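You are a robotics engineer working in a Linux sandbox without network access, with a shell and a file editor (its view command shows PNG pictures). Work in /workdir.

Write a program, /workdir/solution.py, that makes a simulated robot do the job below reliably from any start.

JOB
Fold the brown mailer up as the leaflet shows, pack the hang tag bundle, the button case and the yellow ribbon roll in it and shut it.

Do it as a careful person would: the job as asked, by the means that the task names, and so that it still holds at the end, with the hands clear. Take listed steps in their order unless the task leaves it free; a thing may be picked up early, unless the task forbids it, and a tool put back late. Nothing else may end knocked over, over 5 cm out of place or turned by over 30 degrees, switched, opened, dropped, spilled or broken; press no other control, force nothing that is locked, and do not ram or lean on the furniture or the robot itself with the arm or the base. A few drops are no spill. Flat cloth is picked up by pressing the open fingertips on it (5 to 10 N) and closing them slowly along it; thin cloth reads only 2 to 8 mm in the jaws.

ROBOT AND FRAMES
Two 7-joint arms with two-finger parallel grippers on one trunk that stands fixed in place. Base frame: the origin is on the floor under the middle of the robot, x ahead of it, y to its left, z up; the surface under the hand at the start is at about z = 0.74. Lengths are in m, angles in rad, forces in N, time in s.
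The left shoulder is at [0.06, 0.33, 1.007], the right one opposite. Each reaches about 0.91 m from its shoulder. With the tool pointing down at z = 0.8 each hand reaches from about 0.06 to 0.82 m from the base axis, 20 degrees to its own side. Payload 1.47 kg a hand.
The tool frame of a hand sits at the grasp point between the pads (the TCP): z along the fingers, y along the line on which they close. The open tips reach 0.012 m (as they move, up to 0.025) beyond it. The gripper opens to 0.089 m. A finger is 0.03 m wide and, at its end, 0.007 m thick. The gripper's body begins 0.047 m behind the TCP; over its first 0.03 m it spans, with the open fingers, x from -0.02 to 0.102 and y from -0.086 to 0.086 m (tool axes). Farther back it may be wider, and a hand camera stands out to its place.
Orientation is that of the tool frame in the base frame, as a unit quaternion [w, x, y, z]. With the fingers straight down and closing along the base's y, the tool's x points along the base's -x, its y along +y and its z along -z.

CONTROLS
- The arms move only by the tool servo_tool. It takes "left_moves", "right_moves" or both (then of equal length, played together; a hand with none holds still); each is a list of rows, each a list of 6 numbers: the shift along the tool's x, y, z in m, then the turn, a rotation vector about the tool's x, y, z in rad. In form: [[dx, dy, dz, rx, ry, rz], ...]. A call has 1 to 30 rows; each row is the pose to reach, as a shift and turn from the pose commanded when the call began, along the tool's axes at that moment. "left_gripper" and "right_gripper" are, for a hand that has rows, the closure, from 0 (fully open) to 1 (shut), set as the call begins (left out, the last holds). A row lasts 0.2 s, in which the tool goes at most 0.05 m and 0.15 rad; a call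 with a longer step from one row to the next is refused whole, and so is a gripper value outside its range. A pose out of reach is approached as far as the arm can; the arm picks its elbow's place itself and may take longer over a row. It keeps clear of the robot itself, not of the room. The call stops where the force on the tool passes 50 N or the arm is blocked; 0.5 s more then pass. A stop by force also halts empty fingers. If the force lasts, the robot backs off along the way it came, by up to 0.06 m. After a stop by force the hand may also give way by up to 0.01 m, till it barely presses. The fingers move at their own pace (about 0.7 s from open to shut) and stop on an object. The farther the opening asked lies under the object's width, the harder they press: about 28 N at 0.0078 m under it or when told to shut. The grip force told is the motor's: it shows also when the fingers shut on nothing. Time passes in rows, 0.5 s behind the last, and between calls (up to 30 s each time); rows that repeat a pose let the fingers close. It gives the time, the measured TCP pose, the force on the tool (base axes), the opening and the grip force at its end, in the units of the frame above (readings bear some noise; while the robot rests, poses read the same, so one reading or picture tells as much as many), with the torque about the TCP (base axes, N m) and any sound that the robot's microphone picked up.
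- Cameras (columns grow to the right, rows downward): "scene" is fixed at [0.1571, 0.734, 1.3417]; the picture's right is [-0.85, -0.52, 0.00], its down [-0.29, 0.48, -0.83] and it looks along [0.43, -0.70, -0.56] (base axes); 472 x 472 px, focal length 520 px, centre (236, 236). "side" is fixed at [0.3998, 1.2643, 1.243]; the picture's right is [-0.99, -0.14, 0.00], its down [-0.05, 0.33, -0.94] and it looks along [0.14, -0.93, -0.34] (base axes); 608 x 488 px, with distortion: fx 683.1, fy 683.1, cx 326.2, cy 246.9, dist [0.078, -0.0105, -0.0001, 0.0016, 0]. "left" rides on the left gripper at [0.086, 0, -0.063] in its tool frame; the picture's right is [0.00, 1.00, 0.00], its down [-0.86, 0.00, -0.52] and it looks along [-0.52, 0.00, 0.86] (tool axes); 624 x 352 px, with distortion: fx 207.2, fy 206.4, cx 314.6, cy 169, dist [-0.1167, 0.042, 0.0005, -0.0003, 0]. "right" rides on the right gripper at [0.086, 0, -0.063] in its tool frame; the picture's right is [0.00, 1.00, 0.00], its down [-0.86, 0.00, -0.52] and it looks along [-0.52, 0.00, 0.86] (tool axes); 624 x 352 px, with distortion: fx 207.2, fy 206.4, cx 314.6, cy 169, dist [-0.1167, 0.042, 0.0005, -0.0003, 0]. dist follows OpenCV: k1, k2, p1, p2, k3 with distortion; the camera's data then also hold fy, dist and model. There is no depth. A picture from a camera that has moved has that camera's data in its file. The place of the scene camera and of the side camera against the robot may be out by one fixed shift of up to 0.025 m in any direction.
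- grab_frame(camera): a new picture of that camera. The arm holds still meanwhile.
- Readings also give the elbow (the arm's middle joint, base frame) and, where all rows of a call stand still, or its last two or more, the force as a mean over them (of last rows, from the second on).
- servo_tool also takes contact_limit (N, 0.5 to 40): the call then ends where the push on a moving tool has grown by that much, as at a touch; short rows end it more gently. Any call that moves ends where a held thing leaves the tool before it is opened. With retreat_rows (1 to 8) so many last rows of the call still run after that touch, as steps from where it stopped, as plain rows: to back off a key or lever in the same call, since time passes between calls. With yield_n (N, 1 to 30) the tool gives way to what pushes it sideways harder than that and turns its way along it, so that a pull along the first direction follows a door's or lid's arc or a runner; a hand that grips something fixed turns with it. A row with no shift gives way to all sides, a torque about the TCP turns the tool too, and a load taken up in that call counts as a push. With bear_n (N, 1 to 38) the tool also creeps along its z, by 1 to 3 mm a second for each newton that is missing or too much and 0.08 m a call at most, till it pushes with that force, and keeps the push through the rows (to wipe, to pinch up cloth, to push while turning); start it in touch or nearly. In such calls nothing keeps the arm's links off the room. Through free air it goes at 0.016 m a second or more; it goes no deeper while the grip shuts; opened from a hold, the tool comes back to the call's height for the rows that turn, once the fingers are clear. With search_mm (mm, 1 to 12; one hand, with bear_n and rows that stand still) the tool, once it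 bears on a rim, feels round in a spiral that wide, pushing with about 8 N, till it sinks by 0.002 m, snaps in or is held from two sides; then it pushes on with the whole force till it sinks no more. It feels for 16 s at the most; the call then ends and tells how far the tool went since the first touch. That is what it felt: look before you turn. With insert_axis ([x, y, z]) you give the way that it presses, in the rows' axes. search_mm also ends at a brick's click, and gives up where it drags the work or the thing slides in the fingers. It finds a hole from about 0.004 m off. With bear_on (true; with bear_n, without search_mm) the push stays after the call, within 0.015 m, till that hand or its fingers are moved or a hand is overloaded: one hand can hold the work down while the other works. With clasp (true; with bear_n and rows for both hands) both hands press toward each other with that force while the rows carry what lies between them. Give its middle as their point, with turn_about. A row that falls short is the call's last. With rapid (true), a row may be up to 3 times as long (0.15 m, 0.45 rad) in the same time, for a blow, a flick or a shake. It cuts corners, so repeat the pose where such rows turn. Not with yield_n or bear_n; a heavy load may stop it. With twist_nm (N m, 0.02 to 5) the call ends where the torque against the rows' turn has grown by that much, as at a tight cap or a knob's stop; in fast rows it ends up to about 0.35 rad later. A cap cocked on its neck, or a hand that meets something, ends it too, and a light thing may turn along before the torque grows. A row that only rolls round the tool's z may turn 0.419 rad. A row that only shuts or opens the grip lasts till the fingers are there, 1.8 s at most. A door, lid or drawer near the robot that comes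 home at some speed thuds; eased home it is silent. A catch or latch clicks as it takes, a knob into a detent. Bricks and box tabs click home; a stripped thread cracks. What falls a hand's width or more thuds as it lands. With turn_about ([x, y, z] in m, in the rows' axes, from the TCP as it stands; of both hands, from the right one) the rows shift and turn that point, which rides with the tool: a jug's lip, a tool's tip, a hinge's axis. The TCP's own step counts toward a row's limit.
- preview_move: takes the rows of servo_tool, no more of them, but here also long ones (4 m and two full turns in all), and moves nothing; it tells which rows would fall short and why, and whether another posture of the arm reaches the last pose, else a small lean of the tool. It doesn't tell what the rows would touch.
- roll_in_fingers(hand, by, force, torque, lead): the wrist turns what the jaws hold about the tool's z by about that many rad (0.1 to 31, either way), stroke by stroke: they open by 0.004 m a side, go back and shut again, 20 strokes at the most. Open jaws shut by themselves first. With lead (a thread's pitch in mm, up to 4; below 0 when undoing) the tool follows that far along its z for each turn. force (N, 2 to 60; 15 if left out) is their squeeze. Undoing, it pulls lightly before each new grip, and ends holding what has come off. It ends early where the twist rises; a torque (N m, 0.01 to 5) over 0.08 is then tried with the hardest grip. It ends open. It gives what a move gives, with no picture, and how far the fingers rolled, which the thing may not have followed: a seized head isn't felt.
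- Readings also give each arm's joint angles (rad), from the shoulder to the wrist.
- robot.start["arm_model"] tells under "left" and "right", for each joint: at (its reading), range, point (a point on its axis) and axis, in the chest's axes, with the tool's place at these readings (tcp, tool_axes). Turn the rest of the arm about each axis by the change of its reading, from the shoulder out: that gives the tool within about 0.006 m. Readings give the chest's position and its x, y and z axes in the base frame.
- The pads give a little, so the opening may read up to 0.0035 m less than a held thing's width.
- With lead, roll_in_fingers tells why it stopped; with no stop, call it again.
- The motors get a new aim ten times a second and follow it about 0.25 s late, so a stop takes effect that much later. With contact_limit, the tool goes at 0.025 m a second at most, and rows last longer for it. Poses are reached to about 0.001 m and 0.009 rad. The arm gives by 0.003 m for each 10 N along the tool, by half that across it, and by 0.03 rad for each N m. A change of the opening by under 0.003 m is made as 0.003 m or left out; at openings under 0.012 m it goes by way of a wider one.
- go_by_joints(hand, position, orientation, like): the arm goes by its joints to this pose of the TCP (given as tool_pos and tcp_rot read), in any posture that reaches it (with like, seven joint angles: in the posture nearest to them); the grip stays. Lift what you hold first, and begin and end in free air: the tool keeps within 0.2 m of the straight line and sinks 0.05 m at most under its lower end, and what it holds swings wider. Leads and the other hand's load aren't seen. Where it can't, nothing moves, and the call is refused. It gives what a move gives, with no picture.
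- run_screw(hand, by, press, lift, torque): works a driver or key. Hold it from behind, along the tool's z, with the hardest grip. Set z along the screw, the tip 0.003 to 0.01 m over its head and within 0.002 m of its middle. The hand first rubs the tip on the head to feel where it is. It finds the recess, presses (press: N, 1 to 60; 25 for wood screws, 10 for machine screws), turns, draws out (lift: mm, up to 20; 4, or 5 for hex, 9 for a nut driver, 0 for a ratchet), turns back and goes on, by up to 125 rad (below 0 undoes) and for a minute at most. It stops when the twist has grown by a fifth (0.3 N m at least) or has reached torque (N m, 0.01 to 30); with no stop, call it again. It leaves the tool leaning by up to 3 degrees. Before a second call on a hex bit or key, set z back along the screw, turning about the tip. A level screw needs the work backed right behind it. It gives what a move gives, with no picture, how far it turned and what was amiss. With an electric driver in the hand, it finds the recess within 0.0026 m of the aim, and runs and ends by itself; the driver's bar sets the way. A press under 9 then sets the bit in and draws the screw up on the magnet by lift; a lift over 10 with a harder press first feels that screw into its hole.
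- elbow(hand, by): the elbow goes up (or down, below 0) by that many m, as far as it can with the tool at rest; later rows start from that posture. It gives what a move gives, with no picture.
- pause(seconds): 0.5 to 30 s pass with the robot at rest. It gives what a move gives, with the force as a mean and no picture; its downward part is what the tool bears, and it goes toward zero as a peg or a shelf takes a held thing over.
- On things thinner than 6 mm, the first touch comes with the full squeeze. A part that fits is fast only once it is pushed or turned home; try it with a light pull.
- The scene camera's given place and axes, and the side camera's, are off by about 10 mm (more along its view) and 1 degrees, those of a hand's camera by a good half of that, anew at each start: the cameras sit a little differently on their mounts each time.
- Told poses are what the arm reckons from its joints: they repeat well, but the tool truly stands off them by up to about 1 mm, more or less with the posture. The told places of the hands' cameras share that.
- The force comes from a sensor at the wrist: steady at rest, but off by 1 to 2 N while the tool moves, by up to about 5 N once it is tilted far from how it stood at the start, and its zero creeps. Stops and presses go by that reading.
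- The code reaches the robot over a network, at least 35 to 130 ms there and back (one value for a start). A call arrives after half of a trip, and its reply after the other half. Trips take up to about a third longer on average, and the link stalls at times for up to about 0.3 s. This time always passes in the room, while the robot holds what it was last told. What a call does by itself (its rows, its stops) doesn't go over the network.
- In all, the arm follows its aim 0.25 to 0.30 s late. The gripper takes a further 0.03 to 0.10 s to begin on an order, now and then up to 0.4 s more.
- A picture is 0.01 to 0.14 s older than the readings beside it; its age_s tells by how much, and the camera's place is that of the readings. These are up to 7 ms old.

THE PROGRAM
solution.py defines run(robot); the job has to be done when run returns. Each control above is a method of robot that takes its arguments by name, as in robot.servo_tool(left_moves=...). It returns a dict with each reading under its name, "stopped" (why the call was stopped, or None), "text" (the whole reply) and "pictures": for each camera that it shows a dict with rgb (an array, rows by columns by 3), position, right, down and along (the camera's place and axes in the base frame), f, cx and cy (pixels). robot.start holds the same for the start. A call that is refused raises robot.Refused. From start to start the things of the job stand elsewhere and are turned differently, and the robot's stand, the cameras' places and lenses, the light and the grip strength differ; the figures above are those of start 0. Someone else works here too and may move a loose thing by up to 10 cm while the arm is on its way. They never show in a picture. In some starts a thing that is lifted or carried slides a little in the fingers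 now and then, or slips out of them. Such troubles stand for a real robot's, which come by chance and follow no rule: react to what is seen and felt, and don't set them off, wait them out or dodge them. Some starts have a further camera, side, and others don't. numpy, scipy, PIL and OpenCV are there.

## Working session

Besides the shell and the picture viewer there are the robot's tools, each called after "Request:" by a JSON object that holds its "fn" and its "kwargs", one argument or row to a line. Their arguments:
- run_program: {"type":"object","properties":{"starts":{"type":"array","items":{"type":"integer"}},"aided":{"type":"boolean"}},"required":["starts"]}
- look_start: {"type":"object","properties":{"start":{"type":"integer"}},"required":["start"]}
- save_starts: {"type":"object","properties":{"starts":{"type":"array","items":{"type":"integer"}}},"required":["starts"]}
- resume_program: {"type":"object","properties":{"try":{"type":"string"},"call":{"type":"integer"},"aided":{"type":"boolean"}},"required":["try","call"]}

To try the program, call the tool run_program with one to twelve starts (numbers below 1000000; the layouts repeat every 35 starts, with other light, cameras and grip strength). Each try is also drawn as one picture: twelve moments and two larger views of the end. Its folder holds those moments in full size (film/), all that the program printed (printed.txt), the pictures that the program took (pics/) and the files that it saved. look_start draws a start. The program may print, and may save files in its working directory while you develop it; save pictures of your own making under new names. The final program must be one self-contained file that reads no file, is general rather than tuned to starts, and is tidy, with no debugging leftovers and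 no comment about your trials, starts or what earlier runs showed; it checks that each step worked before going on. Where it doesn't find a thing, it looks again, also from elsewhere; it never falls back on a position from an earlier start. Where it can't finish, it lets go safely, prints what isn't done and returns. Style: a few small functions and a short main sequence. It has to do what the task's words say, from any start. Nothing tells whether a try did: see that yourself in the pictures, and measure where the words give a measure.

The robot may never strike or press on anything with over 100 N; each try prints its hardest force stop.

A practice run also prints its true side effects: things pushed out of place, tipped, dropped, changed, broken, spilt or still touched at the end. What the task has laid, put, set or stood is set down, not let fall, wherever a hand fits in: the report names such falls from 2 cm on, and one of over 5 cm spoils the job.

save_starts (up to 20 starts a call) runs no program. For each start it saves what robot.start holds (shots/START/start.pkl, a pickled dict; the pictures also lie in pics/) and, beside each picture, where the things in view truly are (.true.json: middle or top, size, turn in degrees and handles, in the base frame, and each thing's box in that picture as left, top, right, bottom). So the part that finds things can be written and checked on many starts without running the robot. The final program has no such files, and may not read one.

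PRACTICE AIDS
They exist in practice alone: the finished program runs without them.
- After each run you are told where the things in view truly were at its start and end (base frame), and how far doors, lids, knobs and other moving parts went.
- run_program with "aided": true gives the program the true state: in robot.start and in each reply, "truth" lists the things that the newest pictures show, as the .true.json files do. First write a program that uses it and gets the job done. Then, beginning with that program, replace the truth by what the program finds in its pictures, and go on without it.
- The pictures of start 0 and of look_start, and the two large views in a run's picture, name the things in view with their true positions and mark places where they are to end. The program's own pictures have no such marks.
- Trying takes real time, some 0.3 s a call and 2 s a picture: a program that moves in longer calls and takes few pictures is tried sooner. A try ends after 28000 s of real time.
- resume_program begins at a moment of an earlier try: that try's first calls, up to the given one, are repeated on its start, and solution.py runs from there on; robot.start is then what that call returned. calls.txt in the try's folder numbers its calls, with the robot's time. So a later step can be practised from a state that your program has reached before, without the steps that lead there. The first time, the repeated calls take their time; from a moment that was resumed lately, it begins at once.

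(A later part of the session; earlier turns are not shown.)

```bash
cd /workdir; cat parts/1_base.py parts/6_main.py
```

```text
"""Fold a roll-end mailer, pack three things in it and shut it.

Lengths are in mm, angles in degrees and heights count from the table top.
Side -1 is left and +1 is right. A pose is a pair (place, rotation matrix).
The mailer's own frame lies on the table under the middle of its base, with y
toward the lid and x toward the right wall.
"""
from contextlib import suppress
from functools import partial
from itertools import product

import cv2
import numpy as np
from scipy.ndimage import map_coordinates
from scipy.optimize import least_squares
from scipy.spatial.transform import Rotation

HAND = {-1: 'left', 1: 'right'}
X, Y, Z = np.eye(3)
TABLE = 740 * Z
OPEN = 89
SAFE_HEIGHT = 270
TRIES = 3
SURVEY_POSTURE = [0.47, -0.45, 0, 2.15, 0, 1.45, -2.67]
WATCH_POSTURE = [0.41, -0.02, 0, 1.69, 0, 1.48, 1.99]
SHOULDER_POSTURE = [-2.1, 0, 2.5, 1.69, 0, 1.48, 1.99]
SIDE_POSTURE = [-2.1, 1.1, 2.1, 2.7, -0.2, 0.3, 0.4]
WING_POSTURE = [1.88, -1.6, -1.24, 1.97, -0.9, 1.3, -0.86]


class Trouble(Exception):
    """Something did not go as it should."""


# ------------------------------------------------------------------ geometry

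def cs(angle):
    return np.cos(np.radians(angle)), np.sin(np.radians(angle))


def wrap(angle, middle=0, period=360):
    return (angle - middle + period / 2) % period - period / 2 + middle


def rot(vector):
    """The turn about a vector by its length in degrees."""
    return cv2.Rodrigues(np.radians(vector))[0]


def heading(azimuth):
    return np.array([*cs(azimuth), 0])


def bearing(vector):
    return np.degrees(np.arctan2(vector[1], vector[0]))


def lean(tilt, azimuth):
    """Where the fingers point when the hand leans toward an azimuth."""
    c, s = cs(tilt)
    return -s * heading(azimuth) - c * Z


def axes(fingers, camera):
    """The tool's axes, from the way the fingers point and the camera's side."""
    x = camera - fingers * (camera @ fingers)
    x = x / np.linalg.norm(x)
    return np.stack([x, np.cross(fingers, x), fingers], axis=1)


def tip(width=0, x=0, y=0):
    """A point at the finger ends, in tool axes; they draw back as they open."""
    return np.array([x, y, np.sqrt(55 ** 2 - (width / 2 - 9) ** 2) - 29.8])


def shoulder(side):
    return np.array([60, -330 * side, 267])


def stretch(side, pose):
    """The way from the shoulder to the wrist."""
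    return pose[0] - 247 * pose[1][:, 2] - shoulder(side)


def raised(pose, by):
    return pose[0] + by * Z, pose[1]


def drawn_back(pose, by):
    return pose[0] - by * pose[1][:, 2], pose[1]


def aloft(pose, height=SAFE_HEIGHT):
    return raised(pose, max(0, height - pose[0][2]))


# -------------------------------------------------------------------- motion

def swing_and_twist(side, rotation):
    """A rotation as numbers that can be blended within the wrist's range."""
    axis = np.cross(-Z, rotation[:, 2])
    size = np.linalg.norm(axis)
    swing = axis / max(size, 1e-9) * np.degrees(np.arctan2(size, -rotation[2, 2]))
    twist = bearing(rot(-swing) @ rotation[:, 0])
    return np.array([*swing[:2], wrap(twist, 45 * side)])


def blend(side, a, b, share):
    turn = (1 - share) * swing_and_twist(side, a[1]) + share * swing_and_twist(side, b[1])
    return a[0] + share * (b[0] - a[0]), rot(turn * (1, 1, 0)) @ axes(-Z, heading(turn[2]))


def rows_needed(side, a, b, step, turn):
    change = swing_and_twist(side, b[1]) - swing_and_twist(side, a[1])
    angle = np.linalg.norm(change[:2]) + abs(change[2])
    return int(max(np.linalg.norm(b[0] - a[0]) / step, angle / turn)) + 1


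def fill_in(start, stations, step, turn):
    """Short rows through a list of stations, each of which is {side: pose}."""
    rows = []
    for a, b in zip([start] + stations, stations):
        n = max(rows_needed(s, a[s], b[s], step, turn) for s in b)
        rows += [{s: blend(s, a[s], b[s], (i + 1) / n) for s in b} for i in range(n)]
    return rows


def within_reach(side, pose, ends):
    """Shift a pose on the way between two ends sideways if the arm would be too cramped or too stretched."""
    reaches = [np.linalg.norm(stretch(side, end)) for end in ends]
    x, y, z = stretch(side, pose)
    least_x = np.sqrt(max(0, min(245, min(reaches) - 10) ** 2 - y * y - z * z))
    too_near = least_x - x if abs(x) < least_x else 0
    too_far = max(0, np.hypot(x, y) - np.sqrt(max(702, *reaches) ** 2 - z * z))
    return pose[0] + too_near * X - too_far * heading(bearing((x, y))), pose[1]


class Arms:
    """Moves the two hands through poses given in the base frame."""

    def __init__(self, robot):
        self.robot = robot
        self.reading = dict(robot.start)
        self.aim = {s: self.pose(s) for s in HAND}
        self.clicks = 0

    def call(self, control, **arguments):
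        try:
            reply = getattr(self.robot, control)(**arguments)
        except self.robot.Refused as refusal:
            raise Trouble(f'the robot refused a call: {refusal}')
        self.reading.update(reply)
        self.clicks += str(reply.get('heard')).count('click')
        return reply

    def pose(self, side):
        place = 1000 * np.array(self.reading[HAND[side] + '_tool_pos']) - TABLE
        return place, Rotation.from_quat(np.roll(self.reading[HAND[side] + '_tcp_rot'], -1)).as_matrix()

    def width(self, side):
        return 1000 * self.reading[HAND[side] + '_gripper_width']

    def joints(self, side):
        return np.array(self.reading[HAND[side] + '_joint angles'])

    def is_twisted(self, side):
        """Whether the wrist is bent the other way than when the hand hangs down."""
        return abs(self.joints(side)[4]) > 1.6 or self.joints(side)[5] < 0

    def shifted(self, side, by):
        return self.aim[side][0] + by, self.aim[side][1]

    def move(self, paths, step=36, turn=7.5, grip=None, wait=0, touch=None):
        """Follow {side: pose or list of poses}; True if a touch ended the move.

        step and turn limit each row of 0.2 s, grip is {side: opening}, wait
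        counts the rows at rest that follow and touch is a force in N.
        """
        paths = {**{s: self.aim[s] for s in grip or {}}, **paths}
        paths = {s: p if isinstance(p, list) else [p] for s, p in paths.items()}
        stations = [{s: p[min(i, len(p) - 1)] for s, p in paths.items()}
                    for i in range(max(map(len, paths.values())))]
        *way, end = fill_in(self.aim, stations, step, turn)
        rows = [{s: within_reach(s, row[s], (self.aim[s], end[s])) for s in row} for row in way] + [end] * (wait + 1)
        options = {HAND[s] + '_gripper': float(np.interp(w, (0, 45, OPEN), (1, 0.5, 0)))
                   for s, w in (grip or {}).items()}
        if touch:
            options['contact_limit'] = touch
        while rows:
            rows = fill_in(self.aim, rows, 49, 8.4)
            batch, rows = rows[:20], rows[20:]
            stop = self.play(batch, options)
            if stop and 'left the tool' in stop:
                gaps = [sum(np.linalg.norm(p[0] - self.aim[s][0]) for s, p in row.items()) for row in batch]
                rows = batch[np.argmin(gaps):] + rows
            elif stop and touch and 'as was asked' in stop:
                return True
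            elif stop:
                raise Trouble(f'a move was cut short: {stop}')
        return False

    def play(self, rows, options):
        """Send one batch of rows; tells why it stopped, if it did."""
        moves = {}
        for s in rows[0]:
            place, back = self.aim[s][0], self.aim[s][1].T
            moves[HAND[s] + '_moves'] = [
                np.r_[back @ (row[s][0] - place) / 1000, Rotation.from_matrix(back @ row[s][1]).as_rotvec()].tolist()
                for row in rows]
        reply = self.call('servo_tool', **moves, **options)
        stop = reply['stopped'] or ('out of reach' if 'out of reach' in reply['text'] else None)
        self.aim.update({s: self.pose(s) for s in (HAND if reply['stopped'] else rows[0])} if stop else rows[-1])
        return stop

    def grip(self, openings):
        self.move({}, grip=openings, wait=4)

    def enter(self, poses, grip=None, postures=None):
        """Come down to these poses from above; postures is {side: joint angles} to start from."""
        for s, joints in (postures or {}).items():
            self.swing(s, aloft(poses[s], SAFE_HEIGHT + 70), joints)
        self.move({s: [aloft(p), p] for s, p in poses.items()}, grip=grip)

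    def swing(self, side, pose, joints):
        """Go to a pose by the joints, ending near these joint angles; a little higher if no way is found."""
        orientation = np.roll(Rotation.from_matrix(pose[1]).as_quat(), 1).tolist()
        for goal in (pose, raised(pose, 8), raised(pose, 20)):
            with suppress(Trouble):
                reply = self.call('go_by_joints', hand=HAND[side], position=((goal[0] + TABLE) / 1000).tolist(),
                                  orientation=orientation, like=joints)
                break
        else:
            raise Trouble(f'the {HAND[side]} arm found no way to its place')
        self.aim[side] = self.pose(side) if reply['stopped'] else goal
        if reply['stopped']:
            raise Trouble(f'a swing of the arm was cut short: {reply["stopped"]}')

    def lower_elbow(self, side, height):
        for _ in range(4):
            above = self.reading[HAND[side] + '_elbow'][2] - (height + TABLE[2]) / 1000
            if above > 0.02:
                self.call('elbow', hand=HAND[side], by=-min(above, 0.08))

    def withdraw(self, spot, sides=HAND):
        """Lift the hands clear, open, with their cameras facing a spot from both sides."""
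        middle = np.array([np.clip(spot[0], 420, 560), np.clip(spot[1], -60, 110), 360])
        poses = {s: (middle - 140 * s * Y, axes(-Z, -s * Y)) for s in sides}
        with suppress(Trouble):
            self.move({s: [aloft(self.aim[s]), aloft(self.aim[s], 350) if self.is_twisted(s) else poses[s]]
                       for s in sides})
        for s in sides:
            off_posture = np.abs(self.joints(s) - WATCH_POSTURE)[[0, 2, 4]].max() > 0.3
            if off_posture or np.linalg.norm(self.pose(s)[0] - poses[s][0]) > 2.5:
                self.swing(s, poses[s], WATCH_POSTURE)
        if min(self.width(s) for s in sides) < OPEN - 3:
            self.grip(dict.fromkeys(sides, OPEN))

    def let_go(self):
        """Ease the fingers off whatever they hold and back away from it."""
        with suppress(Trouble):
            self.grip({s: min(OPEN, self.width(s) + 16) for s in HAND})
        low = [s for s in HAND if self.aim[s][0][2] < SAFE_HEIGHT]
        if low:
            with suppress(Trouble):
                self.move({s: drawn_back(self.aim[s], 70) for s in low}, step=12)


# --------------------------------------------------------------- main sequence

def prepare(job):
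    """Find everything and make room for the folding."""
    if job.box is None:
        job.survey()
    clear_table(job)


def ears(side):
    return {f'{HAND[side]} front ear': 90, f'{HAND[side]} back ear': 90}


def walls(side):
    parts = [f'{HAND[side]} {part}' for part in ('outer wall', 'wall top', 'inner wall')]
    return dict.fromkeys(parts + ['front wall', 'back wall'], 90)


# what is done, how, and the angles at which the creases should then rest
STEPS = [
    ('make room', prepare, {}),
    ('crease the front wall', crease_front, {'front wall': 50}),
    ('crease the back wall', crease_back, {'back wall': 42, 'front wall': 38}),
    ('stand the front wall up', raise_front, {'front wall': 80}),
    ('stand the back wall up', raise_back, {'back wall': 80, 'lid': 9}),
    ('fold the right ears in', partial(fold_ears, side=1), ears(1)),
    ('fold the left ears in', partial(fold_ears, side=-1), ears(-1)),
    ('roll the right wall in', partial(roll_side, side=1), walls(1)),
    ('bend the lid back', bend_lid_back, {'lid': -2}),
    ('roll the left wall in', partial(roll_side, side=-1), walls(-1)),
    ('pack the things', pack, {}),
    ('fold the tuck flap', fold_tuck, {'tuck flap': 65, 'lid': 5}),
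    ('fold the wings in', fold_wings, {'lid': 48, 'left lid wing': 85, 'right lid wing': 85}),
    ('shut the lid', shut, {'lid': 90, 'tuck flap': 90}),
]


def carry_out(job, action, folds):
    """Do one step and look whether it worked; try again if it did not."""
    for _ in range(TRIES):
        try:
            action(job)
            trouble = None
        except Trouble as error:
            trouble = error
            job.arms.let_go()
        if job.box:
            job.look(folds, in_doubt=bool(trouble))
            short = [name for name, angle in folds.items() if job.box.folds[name] < angle - 15]
            if not short and not trouble:
                return
            trouble = trouble or Trouble(f'not folded far enough: {", ".join(short)}')
    raise trouble


def run(robot):
    job = Job(robot)
    for n, (_, action, folds) in enumerate(STEPS):
        try:
            carry_out(job, action, folds)
        except Trouble as trouble:
            print(f'Gave up: {trouble}. Not done: {"; ".join(step[0] for step in STEPS[n:])}.')
            job.arms.let_go()
            with suppress(Trouble):
                job.arms.withdraw(job.box.place if job.box else 450 * X)
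            return
    print('The mailer is folded, packed and shut.')
```

```bash
cd /workdir; cat parts/2_model.py parts/3_vision.py
```

```text
# ---------------------------------------------------------- the mailer's shape

def panel_table():
    """name: (parent, way out from the crease, the crease's distance, outline on the flat blank)."""
    def both(half):
        return half + [(-x, y) for x, y in half[::-1]]

    table = {
        'base': (None, Y, 0, both([(93.3, -59), (93.3, 59)])),
        'front wall': ('base', -Y, 59, both([(90, -59), (90, -122), (11, -122), (6, -113)])),
        'back wall': ('base', Y, 59, both([(90, 59), (90, 122)])),
        'lid': ('back wall', Y, 122, both([(82, 122), (82, 236.5)])),
        'tuck flap': ('lid', Y, 236.5, both([(76, 236.5), (76, 273), (69, 286.5), (56, 292.3)])),
    }
    ear = [(90, 62), (139, 62), (143, 67), (143, 104), (120, 117), (90, 119)]
    wing = [(82, 123.5), (96, 129), (108, 137.5), (134.5, 172), (134.5, 210), (82, 228)]
    for s, side in HAND.items():
        for name, parent, crease, outline in (
                ('front ear', 'front wall', 90, [(x, -y) for x, y in ear]),
                ('back ear', 'back wall', 90, ear),
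                ('outer wall', 'base', 93.3, [(93.3, -59), (156.3, -59), (156.3, 59), (93.3, 59)]),
                ('wall top', f'{side} outer wall', 156.3, [(156.3, -55), (163, -55), (163, 55), (156.3, 55)]),
                ('inner wall', f'{side} wall top', 163, [(163, -55), (223, -52), (223, 52), (163, 55)]),
                ('lid wing', 'lid', 82, wing)):
            table[f'{side} {name}'] = (parent, s * X, crease, [(s * x, y) for x, y in outline])
    return table


def rim_points(outline):
    """Points all round a panel, on each of its two faces."""
    corners = np.array(outline, float)
    ring = np.vstack([np.linspace(a, b, int(np.linalg.norm(b - a) / 9) + 1, endpoint=False)
                      for a, b in zip(corners, np.roll(corners, -1, axis=0))])
    return np.vstack([np.c_[ring, np.full(len(ring), z)] for z in (0, 3)])


PANELS = panel_table()
RIMS = {name: rim_points(panel[3]) for name, panel in PANELS.items()}
FACE_ENDS = np.cumsum([len(rim) // 2 for rim in RIMS.values() for _ in range(2)])[:-1]


class Mailer:
    """Where the mailer is and how far each of its creases is folded."""

    def __init__(self, x, y, yaw, folds=None):
        self.place, self.yaw = np.array([x, y, 0.0]), yaw
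        self.turn = rot(yaw * Z)
        self.folds = {**dict.fromkeys(list(PANELS)[1:], 0.0), **(folds or {})}

    def moved(self, shift=(0, 0), turn=0, folds=None):
        return Mailer(*(self.place[:2] + shift), self.yaw + turn, {**self.folds, **(folds or {})})

    def points(self):
        """The rims of all panels in the base frame."""
        frames = {'base': (self.turn, self.place)}
        for name, angle in self.folds.items():
            parent, way, distance, _ = PANELS[name]
            turn, place = frames[parent]
            fold = rot(angle * (way[1] * X - way[0] * Y))
            crease = distance * way + 1.5 * Z
            frames[name] = turn @ fold, place + turn @ (crease - fold @ crease)
        return np.vstack([RIMS[name] @ turn.T + place for name, (turn, place) in frames.items()])

    def pose(self, point, fingers, camera, tool=tip()):
        """The hand pose that puts a point of the tool on a point of the mailer's frame."""
        rotation = self.turn @ axes(fingers, camera)
        return self.place + self.turn @ point - rotation @ tool, rotation

    def is_near(self, other, distance, angle):
        return np.linalg.norm(self.place - other.place) < distance and abs(wrap(self.yaw - other.yaw)) < angle


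# -------------------------------------------------------------------- vision

# name: (width across the jaws, area of its colour in mm2, bounds of its redness, bounds of its yellowness)
THINGS = {
    'hang tag bundle': (47, 1100, (-2, -0.2), (-2, -0.54)),
    'button case': (52, 3900, (0.22, 3), (-0.74, 0)),
    'yellow ribbon roll': (54, 2200, (-0.3, 0.25), (0.46, 5)),
}
THING_HEIGHT = 16
FINGER = np.array([(x, y, z) for x in (-22, 22) for y, z in ((38, 17), (58, 17), (20, -47), (100, -47))])
PALM = np.array([(x, y, -44) for x in (-20, 42) for y in (-100, 100)])


class View:
    """An undistorted picture from a hand's camera."""

    def __init__(self, picture, hand, mount, card_colour):
        self.lens = np.array([[picture['f'], 0, picture['cx']], [0, picture['fy'], picture['cy']], [0, 0, 1]])
        rgb = cv2.undistort(np.ascontiguousarray(picture['rgb']), self.lens, np.array(picture['dist'], float))
        red, green, blue = np.log(cv2.GaussianBlur(np.float32(rgb), (0, 0), 0.7) + 3).transpose(2, 0, 1)
        self.colour, self.brownness = np.dstack([red - green, green - blue]), red - blue
        self.place = 1000 * np.array(picture['position']) - TABLE
        self.axes = np.array([picture['right'], picture['down'], picture['along']]).T
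        self.mount, self.card_colour = mount, card_colour
        left, right, palm = (self.covered(part @ hand[1].T + hand[0]) for part in (FINGER, FINGER * (1, -1, 1), PALM))
        dark = rgb.max(axis=2) < 0.42 * np.percentile(rgb.max(axis=2), 75)
        self.clear = cv2.dilate(np.uint8(palm | (left | right) & dark), np.ones((7, 7))) == 0

    def covered(self, corners):
        mask = np.zeros(self.brownness.shape, np.uint8)
        return cv2.fillConvexPoly(mask, cv2.convexHull(np.int32(self.project(corners))), 1) > 0

    def camera(self):
        """The camera's place and axes, corrected for how it sits on its mount."""
        return self.place + self.axes @ self.mount[:3], self.axes @ rot(self.mount[3:])

    def project(self, points):
        place, turn = self.camera()
        rays = (points - place) @ turn @ self.lens.T
        return rays[..., :2] / np.maximum(rays[..., 2:], 10)

    def ground(self, height=0):
        """For each pixel, the (x, y) at which its ray comes down to a height."""
        place, turn = self.camera()
        rows, columns = np.indices(self.clear.shape)
        rays = np.dstack([columns, rows, np.ones_like(rows)]) @ np.linalg.inv(self.lens).T @ turn.T
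        return place[:2] + rays[..., :2] * (height - place[2]) / np.minimum(rays[..., 2:], -1e-3)

    def over_table(self, edge):
        """The part of the picture that has the table behind it."""
        x, y = self.ground().transpose(2, 0, 1)
        part = self.clear & (x > edge + 10) & (x < edge + 430) & (abs(y - 40) < 500)
        if part.sum() < 8000:
            raise Trouble('the table is not in view')
        return part

    def learn_card_colour(self, edge):
        """Take the colour of the flat blank, which is the brownest wide thing on the table."""
        part = self.over_table(edge)
        low, high = np.percentile(self.brownness[part], (86, 94))
        self.card_colour[:] = np.median(self.colour[part & (self.brownness >= low) & (self.brownness <= high)], axis=0)

    def hues(self):
        """Redness and yellowness, counted from those of the card so that the camera's colour cast drops out."""
        return (self.colour - self.card_colour).transpose(2, 0, 1)

    def find_card(self, edge):
        """Mark the card and the distance from its outline."""
        redness, yellowness = self.hues()
        coloured = cv2.dilate(np.uint8((redness > 0.22) | (yellowness > 0.36)), np.ones((7, 7)))
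        self.spots, self.known = self.ground(), self.over_table(edge) & (coloured == 0)
        shades = self.brownness[self.known]
        level = max(shades.min(), np.percentile(shades, 97) - 0.17)
        for _ in range(3):
            level = 0.58 * np.median(shades[shades >= level]) + 0.42 * np.percentile(shades[shades <= level], 70)
        fine = np.uint8(cv2.resize(self.brownness, None, fx=3, fy=3, interpolation=cv2.INTER_CUBIC) > level)
        fine = without_slits(fine)
        outside, inside = (cv2.distanceTransform(m, cv2.DIST_L2, 5) for m in (1 - fine, fine))
        self.distance = cv2.GaussianBlur(outside - inside, (0, 0), 1.5) / 3
        self.card = self.known & (fine[1::3, 1::3] > 0)

    def silhouette(self, pixels, zoom=1):
        mask = np.zeros(np.multiply(self.clear.shape, zoom), np.uint8)
        for face in np.split(np.int32(16 * (zoom * (pixels + 0.5) - 0.5)), FACE_ENDS):
            cv2.fillPoly(mask, [face], 1, shift=4)
        return mask

    def expected(self, points):
        return self.known & (self.silhouette(self.project(points)) > 0)

    def contour(self, points):
        """Which points lie on the outline of the silhouette, where it can be seen."""
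        pixels = self.project(points)
        inner = cv2.erode(without_slits(self.silhouette(pixels, 3)), np.ones((5, 5)))
        known = cv2.erode(np.uint8(self.known), np.ones((5, 5)))
        return (sample(inner, 3 * pixels + 1, 0) == 0) & (sample(known, pixels, 0) > 0)

    def find_thing(self, name, edge, height=THING_HEIGHT):
        """(place, bearing of the long side) of a thing, or None."""
        _, area, reds, yellows = THINGS[name]
        redness, yellowness = self.hues()
        mask = self.clear & (reds[0] < redness) & (redness < reds[1])
        mask &= (yellows[0] < yellowness) & (yellowness < yellows[1])
        grid = level_grid(np.arange(edge, edge + 480, 1.5), np.arange(-620, 660, 1.5), height - 3)
        plan = sample(np.pad(np.uint8(mask[1:-1, 1:-1]), 1), self.project(grid)) > 0.5
        count, labels = cv2.connectedComponents(cv2.dilate(np.uint8(plan), np.ones((7, 7))))
        spots, labels = np.float32(grid[plan][:, :2]), labels[plan]
        hulls = [cv2.convexHull(spots[labels == i]) for i in range(1, count)]
        hulls = [hull for hull in hulls if 0.5 < cv2.contourArea(hull) / area < 2.2]
        if not hulls:
            return None
        middle, (a, b), angle = min(map(cv2.minAreaRect, hulls), key=lambda r: np.linalg.norm(r[0] - self.place[:2]))
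        # Of the tag bundle it is the band that shows, which runs across it.
        return np.array([*middle, 0]), angle + 90 * ((a < b) != (name == 'hang tag bundle'))


def sample(image, pixels, order=1):
    return map_coordinates(image, [pixels[..., 1], pixels[..., 0]], float, order, 'nearest')


def level_grid(xs, ys, height):
    return np.stack(np.meshgrid(xs, ys, [height]), axis=-1)[:, :, 0]


def without_slits(mask):
    return cv2.morphologyEx(mask, cv2.MORPH_CLOSE, cv2.getStructuringElement(cv2.MORPH_ELLIPSE, (11, 11)))


def find_edge(views):
    """The x of the table's front edge, where the pale top meets the brown floor."""
    xs = np.arange(190, 540.0)
    grid = level_grid(xs, np.arange(-400, 450.0, 10), 0)
    steps = []
    for view in views:
        near, far = view.project(grid - 5 * X), view.project(grid + 5 * X)
        seen = (near >= 0).all(axis=-1) & (sample(np.uint8(view.clear), far, 0) > 0)
        steps.append(seen * np.clip(sample(view.brownness, near) - sample(view.brownness, far), -0.3, 0.3))
    profile = np.mean(steps, axis=(0, 1))
    if profile.max() < 0.03:
        raise Trouble('the edge of the table is not in view')
    peak = (abs(xs - xs[profile.argmax()]) < 10) * np.maximum(profile - profile.max() / 2, 0)
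    return xs @ peak / peak.sum()


def overlap(box, views):
    """How well the mailer's silhouette covers the card in the pictures, from 0 to 1."""
    points = box.points()
    pairs = [(view.expected(points), view.card) for view in views]
    return sum((a & b).sum() for a, b in pairs) / max(1, sum((a | b).sum() for a, b in pairs))


def centred(box, views):
    """Shift the mailer till its silhouette has the same middle as the card."""
    seen = np.vstack([view.spots[view.card] for view in views])
    for _ in range(3):
        points = box.points()
        drawn = np.vstack([view.spots[view.expected(points)] for view in views])
        if len(seen) and len(drawn):
            box = box.moved(seen.mean(axis=0) - drawn.mean(axis=0))
    return box


def refine(box, views, loose=(), mounts=()):
    """Fit the mailer's place and folds, and any camera mounts, to the card's outline."""
    names = [n for n, angle in box.folds.items() if n in loose or abs(angle) > 1]
    spread = np.r_[50, 50, 20, [15 if n in loose else 2 for n in names],
                   [5, 5, 5, 0.7, 0.7, 0.7] * len(mounts), [0.3] * len(views)]

    def model(values):
        for mount, value in zip(mounts, values[3 + len(names):-len(views)].reshape(-1, 6)):
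            mount[:] = value
        return box.moved(values[:2], values[2], {n: box.folds[n] + v for n, v in zip(names, values[3:])})

    def misses(values, contours, scale):
        points = model(values).points()
        miss = np.concatenate([sample(view.distance, 3 * view.project(points[on]) + 1) - blur
                               for view, on, blur in zip(views, contours, values[-len(views):])])
        return np.r_[miss / np.hypot(1, miss / scale), values / spread]

    values = np.zeros(len(spread))
    for scale in (8, 4, 2, 1, 1):
        contours = [view.contour(model(values).points()) for view in views]
        values = least_squares(misses, values, x_scale=spread, max_nfev=8, args=(contours, scale)).x
    return model(values)


def locate(box, views, loose=(), turns=range(-45, 46, 15)):
    """Find the mailer anew, however it was shifted and its loose creases turned out."""
    best = refine(box, views, loose)
    if overlap(best, views) > 0.93:
        return best
    guess = max([best] + [centred(box.moved(turn=t), views) for t in turns], key=lambda b: overlap(b, views))
    for name in 2 * list(loose):
        options = [guess] + [guess.moved(folds={name: angle}) for angle in range(0, 121, 15)]
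        guess = max(options, key=lambda b: overlap(b, views) + 0.003 * (b is options[0]))
    return max(best, refine(guess, views, loose), key=lambda b: overlap(b, views))


class Job:
    """The arms and all that is known of the table."""

    def __init__(self, robot):
        self.arms = Arms(robot)
        self.mounts = {s: np.zeros(6) for s in HAND}
        self.card_colours = {s: np.zeros(2) for s in HAND}
        self.box = self.edge = None
        self.things = {}
        self.packed = []

    def view(self, side):
        picture = self.arms.call('grab_frame', camera=HAND[side])['pictures'][HAND[side]]
        return View(picture, self.arms.pose(side), self.mounts[side], self.card_colours[side])

    def card_views(self):
        views = [self.view(s) for s in HAND]
        for view in views:
            view.find_card(self.edge)
        return views

    def survey(self):
        """Find the table's edge, the flat blank and the things, and calibrate the cameras on the blank."""
        for s in HAND:
            self.arms.swing(s, (np.array([370, -170 * s, 340]), axes(-Z, -X)), SURVEY_POSTURE)
        views = [self.view(s) for s in HAND]
        self.edge = find_edge(views)
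        for view in views:
            view.learn_card_colour(self.edge)
            view.find_card(self.edge)
        box = locate(Mailer(self.edge + 200, 0, 0), views, turns=range(0, 360, 15))
        self.arms.withdraw(box.place)
        views += self.card_views()
        box = refine(box, views, mounts=list(self.mounts.values()))
        if overlap(box, views) < 0.92:
            raise Trouble('the flat blank was not found')
        self.box, self.edge = box, find_edge(views)
        for name in THINGS:
            finds = [(view.find_thing(name, self.edge), view.place) for view in views]
            finds = [(np.linalg.norm(found[0] - place), found) for found, place in finds if found]
            self.things[name] = min(finds, key=lambda f: f[0])[1] if finds else None

    def look(self, folds=None, in_doubt=False):
        """Withdraw and measure the mailer.

        folds tells which creases were worked and how far, in_doubt that they may just as well be as before.
        """
        guesses = [self.box.moved(folds=folds)] + [self.box] * in_doubt
        for shift in (0, 70 * X, -70 * X):
            try:
                self.arms.withdraw(self.box.place + shift)
                views = self.card_views()
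            except Trouble:
                self.arms.let_go()
                continue
            box = max((locate(guess, views, list(folds or {})) for guess in guesses), key=lambda b: overlap(b, views))
            if overlap(box, views) > 0.72:
                self.box = box
                return views
        raise Trouble('the mailer does not look as it should')
```

```bash
cd /workdir; cat parts/dev.py; cat tools/mk.py; cat tools/x_state.py; ls tools; ls runs | tail -20; ls runs/077_start1506
```

```text
# ======================= development harness =======================
import sys as _sys, pickle as _pickle, time as _time
np.set_printoptions(suppress=True,precision=1,linewidth=220)
_SH={'front wall':'F','back wall':'B','left front ear':'eLF','right front ear':'eRF','left back ear':'eLB','right back ear':'eRB','left outer wall':'Lo','left wall top':'Lt','left inner wall':'Li','right outer wall':'Ro','right wall top':'Rt','right inner wall':'Ri','lid':'lid','tuck flap':'tuck','left lid wing':'wL','right lid wing':'wR'}
_D=dict(T={},fresh={},n=0,job=None,log=[],looks=[],pics=[],states=[],seen={})
def _note(r):
    t=r.get('truth',[]); t=t['things'] if isinstance(t,dict) else t
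    _D['fresh']={x['name']:x for x in t}; _D['T'].update(_D['fresh']); _D['seen'].update(_D['fresh'])
def _true(T):
    m=T.get('brown mailer')
    if not m: return None
    yaw=m['yaw']; P=[T.get(f'brown mailer {k} outer wall') for k in('left','right')]
    if all(P): yaw=bearing(np.array(P[1]['pivot'])-P[0]['pivot'])
    return Mailer(m['centre'][0]*1e3,m['centre'][1]*1e3,yaw),{n[13:]:t['now'] for n,t in T.items() if 'now' in t and n.startswith('brown')}
def _L(*a): _D['log'].append(' '.join(map(str,a)))
def _P(*a): _L(*a); print(*a)
_call=Arms.call
def _dcall(self,control,**k):
    r=_call(self,control,**k); _D['n']+=1; _note(r)
    if control=='grab_frame': _D['pics'].append((k['camera'],r['pictures'][k['camera']],self.pose(1 if k['camera']=='right' else -1)))
    if r.get('stopped') or 'out of reach' in r['text']: _L('   !',control,r.get('stopped'),*[l[:300] for l in r['text'].split('\n') if 'out of reach' in l])
    if control=='go_by_joints': _L('   swing',k['hand'],np.round(r[k['hand']+'_joint angles'],1),r['clock'])
    if r.get('heard'): _L('   heard',r['heard'])
    return r
Arms.call=_dcall
_move=Arms.move
def _dmove(self,*a,**k):
    f=_sys._getframe(1)
    while f.f_code.co_name in('grip','enter'): f=f.f_back
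    try: return _move(self,*a,**k)
    finally:
        b=_D['job'].box or Mailer(0,0,0); T=_D['fresh']; t=_true(T); s=''
        for h in HAND:
            p,R=self.pose(h); q=b.turn.T@(p+R@tip(self.width(h))-b.place); J=np.abs(self.reading[HAND[h]+'_joint angles'])
            if q[2]<250: s+=f" {HAND[h][0]}{np.round(q).astype(int)}F{b.turn.T@self.reading[HAND[h]+'_wrist_force']}w{self.width(h):.0f}"
            if J[[0,2,3,4,6]].max()>2.95 or J[1]>1.95: s+=f" J{HAND[h][0]}{np.round(self.reading[HAND[h]+'_joint angles'],1)}"
        if t: s+=f" m{np.round(b.turn.T@(t[0].place-b.place))[:2].astype(int)}y{wrap(t[0].yaw-b.yaw):.0f}t{T['brown mailer']['tilt']} "+' '.join(f"{_SH[n]}{v:.0f}" for n,v in sorted(t[1].items()) if abs(v-b.folds[n])>2.5)
        if 'THINGS' in f.f_code.co_names or f.f_code.co_name in('over',): 
            n=f.f_locals.get('name'); x=T.get(n)
            if x: s+=f" @{np.round(np.array(x['centre'])*1e3-TABLE).astype(int)}y{x['yaw']:.0f}t{x['tilt']}"
        if f.f_code.co_name!='withdraw' or ' J' in s: _L(f"#{_D['n']} {f.f_code.co_name}:{f.f_lineno}{s}")
Arms.move=_dmove
_init=Job.__init__
def _dinit(self,robot):
    _init(self,robot); _D['job']=self; _note(robot.start)
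    if RESUME:
        self.box=Mailer(*RESUME['box']); self.edge=RESUME['edge']; self.packed=RESUME['packed']
        self.things={n:(np.array(f[0]),f[1]) if f else None for n,f in RESUME['things'].items()}
        for s in HAND: self.mounts[s][:]=RESUME['mounts'][s]; self.card_colours[s][:]=RESUME.get('cc',{}).get(s,(0.2,0.34))
Job.__init__=_dinit
def _report(self,tag,prior,folds,views):
    t=_true(_D['seen']); b=self.box
    _D['looks'].append(dict(tag=tag,prior=prior and (*prior.place[:2],prior.yaw,prior.folds),folds=folds,edge=self.edge,mounts={s:m.copy() for s,m in self.mounts.items()},pics=_D['pics'][-(4 if tag=='survey' else 2):],truth=dict(_D['seen'])))
    if not b: return
    s=f"  {tag} ({b.place[0]:.0f},{b.place[1]:.0f},{b.yaw:.0f})"+(f" o{overlap(b,views):.2f}" if views else '')
    if t:
        s+=f" err{(b.place-t[0].place)[:2]}{wrap(b.yaw-t[0].yaw):.1f} "+' '.join(f"{_SH[n]}{b.folds[n]:.0f}/{v:.0f}" for n,v in t[1].items() if abs(v-b.folds[n])>4 or n in(folds or {}))
        if OVERRIDE and (tag!='survey'): self.box=Mailer(*t[0].place[:2],t[0].yaw,{**(prior.folds if prior else {}),**(folds or {}),**t[1]})
    else: s+=' '+' '.join(f"{_SH[n]}{b.folds[n]:.0f}" for n in folds or {})
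    _L(s)
_look=Job.look
def _dlook(self,folds=None,in_doubt=False):
    prior=self.box; self.arms.withdraw(self.box.place); _D['seen']={}; v=None
    try: v=_look(self,folds,in_doubt)
    except Trouble as e:
        _P('  LOOK FAILED',e)
        if not OVERRIDE: raise
        v=self.card_views()
    finally: _report(self,'look',prior,folds,v)
    return v
Job.look=_dlook
_survey=Job.survey
def _dsurvey(self):
    try: _survey(self)
    finally:
        _report(self,'survey',None,None,None); _L(f'  edge {self.edge}',*self.mounts.values(),*[f"{n[:3]}{f[0][:2]}{f[1]:.0f}" if f else '-' for n,f in self.things.items()])
Job.survey=_dsurvey
_tinit=Trouble.__init__
def _dt(self,*a): _tinit(self,*a); _P(f"  #{_D['n']} TROUBLE",*a)
Trouble.__init__=_dt
_carry=carry_out
def carry_out(job,action,folds):
    k=[s[1] for s in STEPS].index(action)
    if k<FIRST or k>LAST: return
    b=job.box
    _D['states'].append((k,_D['n'],b and dict(box=(float(b.place[0]),float(b.place[1]),float(b.yaw),{n:float(v) for n,v in b.folds.items()}),edge=float(job.edge),packed=list(job.packed),things={n:(f[0].tolist(),float(f[1])) if f else None for n,f in job.things.items()},mounts={s:m.tolist() for s,m in job.mounts.items()},cc={s:m.tolist() for s,m in job.card_colours.items()})))
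    _L(f"== {k} {STEPS[k][0]} after call {_D['n']} clock {job.arms.reading['clock']} real {_time.time()-_D['t0']:.0f}")
    _carry(job,action,folds)
_run=run
def run(robot):
    _D['t0']=_time.time(); _D['n']=BASE
    try: _run(robot)
    finally:
        _L(f"end real {_time.time()-_D['t0']:.0f}")
        open('log.txt','w').write('\n'.join(_D['log'])+'\n'); _pickle.dump(_D['states'],open('states.pkl','wb')); _pickle.dump(_D['looks'],open('looks.pkl','wb'))
_spot=spot_again
def spot_again(job,side,name,place,yaw,distance):
    try: return _spot(job,side,name,place,yaw,distance)
    finally:
        f=job.things[name]; x=_D['T'].get(name)
        _L(f"   spot {name[:6]} moved {f and (f[0]-place)[:2]} turn {f and round(wrap(f[1]-yaw,0,180))}"+(f" err {(f[0]-1e3*np.array(x['centre']))[:2]}" if f and x else ''))
#!/usr/bin/env python3
"""mk.py final | mk.py [o] [last=K] [from=RUN:K] [tries=N] [extra=FILE]"""
import sys,glob,pickle
a=dict((x.split('=')+[1])[:2] for x in sys.argv[1:])
s=''.join(open(f).read() for f in sorted(glob.glob('/workdir/'+a.get('parts','parts')+'/[0-9]_*.py')))
if 'final' not in a:
    st=None;k=n=0
    if 'from' in a:
        r,k=a['from'].split(':'); k=int(k); r,_,z=r.partition('s'); d=glob.glob(f'/workdir/runs/{int(r):03d}_start{z or "*"}')[0]
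        _,n,st=[x for x in pickle.load(open(d+'/states.pkl','rb')) if x[0]==k][0]; print('resume',d.split('/')[-1],'call',n)
    s+=f"\nOVERRIDE={'o' in a}; FIRST={k}; LAST={a.get('last',99)}; BASE={n}; RESUME={st!r}\nTRIES={a.get('tries',3)}\n"+open('/workdir/parts/dev.py').read()
    if 'extra' in a: s+=open(a['extra']).read()
open('/workdir/solution.py','w').write(s); compile(s,'solution.py','exec')

RESUME={'box': (511.80740569162106, 27.303114460450498, -89.60981244578977, {'front wall': 90.83922260731464, 'back wall': 86.83186299550641, 'lid': 0.07214131307518956, 'tuck flap': 0.0, 'left front ear': 89.91809397752569, 'left back ear': 89.95819033240393, 'left outer wall': 0.0, 'left wall top': 0.0, 'left inner wall': 0.0, 'left lid wing': 0.0, 'right front ear': 89.99243631285965, 'right back ear': 89.92150046888122, 'right outer wall': 89.84935194825567, 'right wall top': 90.00776148942496, 'right inner wall': 90.0, 'right lid wing': 0.0}), 'edge': 363.93797442472356, 'packed': [], 'things': {}, 'mounts': {-1: [-2.5006910274985645, 6.865150016061979, 9.1513663905274, -0.4786391266436372, 0.9811285610655127, 0.06503047744132248], 1: [-0.8213412982849201, 11.591357139461188, 4.783121059697353, -0.17900954954567896, 0.8479833062060077, -0.4459819369815665]}, 'cc': {-1: [0.18769454956054688, 0.337674617767334], 1: [0.2093808650970459, 0.33730649948120117]}}
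FIRST=9; BASE=229
avg.py
cast.py
cast2.py
cmpcol.py
ed.py
ev.py
fit2.py
gaps.py
geo.py
kin.py
last.sh
lk.py
lv.py
maps.py
mk.py
mk.sh
mock.py
montage.py
plan.py
rect.py
refit.py
restate.py
scan.py
scan2.py
scan3.py
scan4.py
scan5.py
sheet.py
showmask.py
tf.py
tf2.py
tv.py
x_probe.py
x_probe2.py
x_state.py
070_start1434
070_start909
071_start1360
072_start1360
073_start1360
074_start1360
075_start1360
076_start1506
076_start1543
076_start1580
076_start1617
076_start1654
076_start1691
076_start1728
076_start1765
076_start1802
076_start1839
076_start1876
076_start1913
077_start1506
calls.txt
film
film.png
log.txt
looks.pkl
pics
printed.txt
solution.py
states.pkl
```

```bash
cd /workdir; cut -c1-230 runs/077_start1506/log.txt | head -60
```

```text
== 9 roll the left wall in after call 229 clock 532.9 real 0
   swing left [ 1.   0.  -0.7  1.6  0.   1.5  1.9] 535.9
   swing left [-2.2  1.2  2.1  2.6 -0.2  0.5  0.4] 540.5
#232 raise_side:1056 l[-267  -16   75]F[-0.3 -0.3 -0.4]w0 r[ 82 -60  98]F[ 0.2  0.2 -0.5]w40 m[0 0]y-0t0 Ri95 Rt84
#233 raise_side:1058 l[-257  -16   26]F[-0.5 -0.3 -0.5]w0 r[ 51 -60  34]F[ 0.3  0.3 -0.6]w40 m[0 0]y-0t0 Ri95 Rt84
#234 pinch_card:894 l[-257  -16   27]F[-0.3 -0.1 -0.5]w0 r[ 52 -59  34]F[-0.1  0.8 -0.9]w3 m[0 0]y-0t0 Ri95 Rt84
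#235 raise_side:1060 l[-257  -16   27]F[-0.2 -0.2 -0.6]w0 r[ 56 -60  62]F[ 0.   0.3 -1.2]w3 m[0 0]y0t8 Ri95 Rt84
#236 raise_side:1062 l[-210  -16   27]F[ 0.   0.  -0.8]w0 r[ 56 -60  62]F[-0.4  0.3 -1.3]w3 m[0 0]y0t8 Ri95 Rt84
#237 raise_side:1063 l[-207  -16   45]F[-0.8 -0.2 -1.1]w0 r[ 51 -59  38]F[ 0.5 -1.   4.6]w3 m[-4  1]y-0t4 Li6 Lo13 Lt7 Ri95 Rt84
#238 raise_side:1064 l[-107  -16  101]F[-1.1  0.1 -0.3]w0 r[ 51 -58  38]F[ 0.7 -0.4  5.5]w3 m[-3  1]y-0t4 Li4 Lo84 Lt4 Ri95 Rt84
#239 raise_side:1066 l[-124  -16   78]F[-0.9 -0.4 -0.2]w48 r[ 51 -58  38]F[ 0.6 -0.3  4.8]w3 m[-3  1]y-0t4 Li3 Lo83 Lt4 Ri95 Rt84
#240 raise_side:1068 l[-81 -15  70]F[-2.5  0.3  2.5]w49 r[ 52 -59  36]F[0.7 0.4 2.4]w3 m[-1  0]y0t2 Li8 Lo90 Lt74 Ri95 Rt84
#241 tuck_in_side:1074 l[-72 -10  35]F[-2.1 -3.1  6.2]w51 r[ 52 -60  35]F[1.1 0.5 0. ]w3 m[1 0]y-0t0 Li40 Lo90 Lt100 Ri95 Rt84
#242 tuck_in_side:1077 l[-76  -9  32]F[-0.4 -0.4  8. ]w44 r[ 52 -60  35]F[2.7 0.1 0.9]w3 m[1 0]y-0t0 Li60 Lo90 Lt99 Ri95 Rt84
#243 tuck_in_side:1077 l[-76  -9  32]F[ 2.2 -2.1 15.9]w43 r[ 52 -60  35]F[2.3 0.3 0.1]w3 m[1 0]y-1t0 Li61 Lo90 Lt99 Ri95 Rt84
#244 tuck_in_side:1077 l[-77  -9  32]F[ 4.5 -1.8 19.6]w43 r[ 52 -60  35]F[ 1.5  0.4 -0.7]w3 m[1 0]y-1t0 Li62 Lo89 Lt99 Ri95 Rt84
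#245 tuck_in_side:1077 l[-78  -9  32]F[ 8.1 -0.7 17.3]w43 r[ 51 -60  35]F[-1.5  0.5  0.2]w3 m[0 0]y-1t0 Li62 Lo89 Lt98 Ri95 Rt84
#246 tuck_in_side:1077 l[-81 -10  32]F[ 8.8 -1.7  6.9]w43 r[ 48 -61  35]F[-7.   1.1 -1.8]w3 m[-3 -1]y-0t0 Li63 Lo89 Lt98 Ri95 Rt84
#247 tuck_in_side:1078 l[-81 -11  32]F[ 8.  -2.9  9. ]w43 r[ 48 -61  35]F[-7.5  2.  -2.8]w3 m[-3 -1]y-0t0 Li63 Lo89 Lt98 Ri95 Rt84
#248 tuck_in_side:1081 l[-81  -9  29]F[ 7.5 -2.5 24. ]w45 r[ 48 -61  35]F[-7.6  1.7 -2.5]w3 m[-3 -1]y-0t0 Li63 Lo89 Lt98 Ri95 Rt84
#249 tuck_in_side:1082 l[-78 -10  29]F[ 2.3 -0.  -0.2]w45 r[ 51 -60  35]F[-2.4 -0.6 -0.1]w3 m[-1 -1]y0t0 Li64 Lo89 Lt97 Ri95 Rt84
   ! servo_tool stopped in row 3 (left hand): the held thing left the tool; the commanded pose is now the measured one
#251 press_side_home:1090 l[-89 -39  93]F[-0.2 -0.5 -0.2]w23 r[ 53 -60  35]F[-0.5 -0.1  0. ]w3 m[ 0 -1]y-0t1 Li38 Lo56 Lt62 Ri95 Rt84
#252 press_side_home:1091 l[-88  10  76]F[-0.4 -0.3  0.3]w0 r[ 53 -60  35]F[-0.1 -0.7  0.7]w3 m[ 0 -1]y0t1 eLB86 Li44 Lo51 Lt72 Ri95 Rt84
#253 press_side_home:1093 l[-87  10  72]F[-4.6 -7.  28.7]w0 r[ 53 -60  34]F[-0.6  1.9 -3.2]w3 m[ 1 -1]y-0t0 Li49 Lo52 Lt69 Ri95 Rt84
#254 press_side_home:1094 l[-100  -50  105]F[-0.2 -0.3  0. ]w0 r[ 52 -60  35]F[-0.2  0.1 -0.9]w3 m[1 0]y-0t0 Li37 Lo51 Lt58 Ri95 Rt84
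#255 roll_side:1116 l[-76 -34  93]F[-0.1 -0.7 -0.1]w48 r[ 53 -60  35]F[-0.2  0.  -0.6]w3 m[1 0]y-0t0 eLB86 Li37 Lo51 Lt58 Ri95 Rt84
#256 tuck_in_side:1074 l[-73  -8  35]F[-3.3  0.3  4. ]w52 r[ 56 -59  35]F[5.  0.1 0. ]w3 m[5 1]y-0t0 eLB115 eLF119 Li44 Lo55 Lt73 Ri95 Rt84
#257 tuck_in_side:1077 l[-76  -8  32]F[0.2 0.8 9.8]w45 r[ 54 -60  35]F[3.5 0.1 0.4]w3 m[3 0]y-0t0 eLB103 eLF104 Li46 Lo53 Lt72 Ri95 Rt84
#258 tuck_in_side:1077 l[-78  -7  31]F[ 1.3  0.7 17.2]w45 r[ 54 -60  35]F[ 2.9 -0.   0.5]w3 m[2 0]y-0t0 Li46 Lo52 Lt72 Ri95 Rt84
#259 tuck_in_side:1077 l[-78  -7  31]F[ 3.6  0.9 21. ]w45 r[ 53 -60  35]F[2.7 0.1 0.5]w3 m[2 0]y-0t0 Li46 Lo52 Lt72 Ri95 Rt84
#260 tuck_in_side:1077 l[-79  -8  31]F[ 7.   1.2 20.3]w45 r[ 53 -60  35]F[0.1 0.8 0.4]w3 m[2 0]y-0t0 eLB86 eLF87 Li46 Lo51 Lt72 Ri95 Rt84
#261 tuck_in_side:1077 l[-86  -9  31]F[ 2.9 -1.2  8. ]w43 r[ 51 -60  35]F[-2.8  1.  -0.7]w3 m[-1 -1]y0t0 eLB85 eLF87 Li47 Lo45 Lt73 Ri95 Rt84
#262 tuck_in_side:1078 l[-87  -9  30]F[ 0.8 -1.1  8.3]w42 r[ 51 -60  34]F[-3.1  1.9 -2.3]w3 m[ 0 -1]y0t0 eLB85 eLF87 Li47 Lo44 Lt73 Ri95 Rt84
   ! servo_tool stopped in row 6 (left hand): the held thing left the tool; the commanded pose is now the measured one
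#264 tuck_in_side:1081 l[-87  -8  30]F[ -6.4 -10.8  40.2]w38 r[ 52 -60  34]F[ 2.2  1.9 -1.8]w3 m[ 1 -1]y0t0 Li46 Lo42 Lt75 Ri95 Rt84
#265 tuck_in_side:1082 l[-89  -9  30]F[-1.5 -0.6  1.9]w37 r[ 52 -60  35]F[ 1.1  0.3 -0.2]w3 m[ 0 -1]y0t0 eLB86 Li46 Lo40 Lt76 Ri95 Rt84
   ! servo_tool stopped in row 3 (left hand): the held thing left the tool; the commanded pose is now the measured one
#267 press_side_home:1090 l[-89 -39  92]F[-0.2 -0.5 -0.3]w30 r[ 51 -60  34]F[-0.  -0.2 -0.4]w3 m[ 0 -1]y0t0 Li31 Lo51 Lt51 Ri95 Rt84
#268 press_side_home:1091 l[-87  10  75]F[ 0.1 -0.5 -0.3]w30 r[ 51 -60  34]F[ 0.1  0.3 -1.2]w3 m[ 0 -1]y0t0 eLB86 Li31 Lo49 Lt51 Ri95 Rt84
#269 press_side_home:1093 l[-88  10  55]F[-0.1 -0.5 -0.3]w30 r[ 51 -60  34]F[ 0.1  0.3 -0.9]w3 m[ 0 -1]y0t0 eLB86 Li38 Lo40 Lt60 Ri95 Rt84
#270 press_side_home:1094 l[-100  -50  105]F[ 0.1 -0.3  0.2]w30 r[ 51 -60  34]F[ 0.4  0.2 -0.4]w3 m[ 0 -1]y0t1 Li36 Lo40 Lt57 Ri95 Rt84
#271 roll_side:1116 l[-76 -32  93]F[ 0.1 -0.5 -0.2]w47 r[ 51 -60  34]F[ 0.   0.1 -0.9]w3 m[ 0 -1]y0t0 Li35 Lo35 Lt54 Ri95 Rt84
#272 tuck_in_side:1074 l[-71  -9  33]F[ 2.1 -1.5  2.2]w47 r[ 51 -60  34]F[-1.7  0.5  0. ]w3 m[-1  0]y-0t0 eLB86 Li63 Lt89 Ri95 Rt84
#273 tuck_in_side:1077 l[-75  -9  27]F[ 3.  -0.7  2.6]w38 r[ 50 -60  34]F[-2.2  0.2  0. ]w3 m[-1  0]y-0t0 eLB86 eLF94 Li66 Lt91 Ri95 Rt84
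#274 tuck_in_side:1077 l[-79  -9  22]F[ 3.2 -0.   1.7]w30 r[ 50 -60  34]F[-2.  -0.3  0.5]w3 m[-1 -1]y0t0 eLB86 eLF98 Li69 Lt94 Ri95 Rt84
#275 tuck_in_side:1077 l[-82  -9  20]F[ 3.7 -0.7  1.9]w24 r[ 50 -60  34]F[-3.7  0.9 -2. ]w3 m[-1 -1]y0t0 eLB86 eLF99 Li70 Lt94 Ri95 Rt84
#276 tuck_in_side:1077 l[-85  -9  20]F[ 3.3 -0.4  1.8]w17 r[ 51 -60  34]F[-2.9  0.6 -1.9]w3 m[-1 -1]y0t0 eLB86 eLF100 Li70 Lt94 Ri95 Rt84
#277 tuck_in_side:1077 l[-88  -9  25]F[ 2.  -1.1  1.7]w12 r[ 51 -60  34]F[-2.4  0.8 -2.4]w3 m[-1 -1]y1t0 eLB86 eLF95 Li69 Lt90 Ri95 Rt84
#278 tuck_in_side:1078 l[-89  -9  26]F[ 2.6 -1.6  2.6]w5 r[ 51 -60  34]F[-2.7  1.  -2.5]w3 m[-1 -1]y0t0 eLB86 eLF93 Li70 Lt89 Ri95 Rt84
  #278 TROUBLE the left wall is not in the fingers
#279 let_go:261 l[-87  -9  26]F[ 3.1 -0.1  2.3]w20 r[ 50 -60  34]F[-2.4  0.  -0.6]w18 m[-7  2]y1t0 eLB86 eLF93 Li70 Lt89 Ri95 Rt84
#280 let_go:265 l[-90 -42  86]F[-0.  -0.9 -0.7]w21 r[ 81 -60  97]F[-0.1  0.1 -1.2]w18 m[10 -8]y7t0 eLB86 eLF80 Li40 Lo12 Lt57 Ri95 Rt84
   swing left [-0.2  0.   0.5  1.6 -0.   1.5  1.9] 651.3
   swing left [-0.2  0.   0.5  1.6 -0.   1.5  1.9] 656.6
  look (503,16,-82) o0.94 err[-0.8 -1. ]-0.3 Rt90/84 Li90/40 Ri90/95 eLB90/86
#288 centre:884 r[  0 -58  80]F[ 0.7 -0.3  0.3]w34 m[-1  1]y0t0 eLB86 eLF80 Ri95 Rt84
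#289 centre:885 r[  0 -59  38]F[ 0.8 -0.3 -0.2]w34 m[-1  1]y0t0 eLB86 eLF80 Lo12 Ri95 Rt84
#290 pinch_card:894 r[  0 -59  38]F[ 0.7 -0.4 -0.1]w3 m[-1  1]y0t0 eLB86 eLF80 Lo12 Ri95 Rt84
#291 centre:887 r[-17 -60  38]F[ 0.6 -0.2 -0.4]w3 m[-10  -1]y-8t0 eLB86 eLF80 Lo12 Ri95 Rt84
```

```bash
cd /workdir; for d in runs/076_start* runs/070_start* runs/067_start*; do echo "$d: $(grep -c 'tuck_in_side' $d/log.txt 2>/dev/null)"; done 2>/dev/null | head -50; ls runs/076_start1543; cat tools/gaps.py
```

```text
runs/076_start1506: 
runs/076_start1543: 
runs/076_start1580: 
runs/076_start1617: 
runs/076_start1654: 
runs/076_start1691: 
runs/076_start1728: 
runs/076_start1765: 
runs/076_start1802: 
runs/076_start1839: 
runs/076_start1876: 
runs/076_start1913: 
runs/070_start1002: 
runs/070_start1101: 
runs/070_start1138: 
runs/070_start1175: 
runs/070_start1212: 
runs/070_start1249: 
runs/070_start1286: 
runs/070_start1323: 
runs/070_start1360: 
runs/070_start1397: 
runs/070_start1434: 
runs/070_start909: 
runs/067_start1002: 
runs/067_start603: 
runs/067_start646: 
runs/067_start685: 
runs/067_start727: 
runs/067_start763: 
runs/067_start799: 
runs/067_start835: 
runs/067_start873: 
runs/067_start909: 
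runs/067_start920: 
runs/067_start964: 
calls.txt
film
film.png
pics
printed.txt
solution.py
"""seq.py RUN: time between looks, p = single picture"""
import glob,sys
for d in sorted(glob.glob(f'/workdir/runs/{sys.argv[1]}*')):
    L=[l.split() for l in open(d+'/calls.txt')]
    s='';i=0;last=0;out=[]
    while i<len(L):
        if L[i][3]=='grab_frame':
            if i+1<len(L) and L[i+1][3]=='grab_frame':
                t=float(L[i][1]); out.append(f'{s}[{t-last:.0f}'+(f'@{i+2}' if sys.argv[2:] else '')+']'); s=''; last=t; i+=1
            else: s+='p'
        i+=1
    print(d.split('start')[1],' '.join(out))
```

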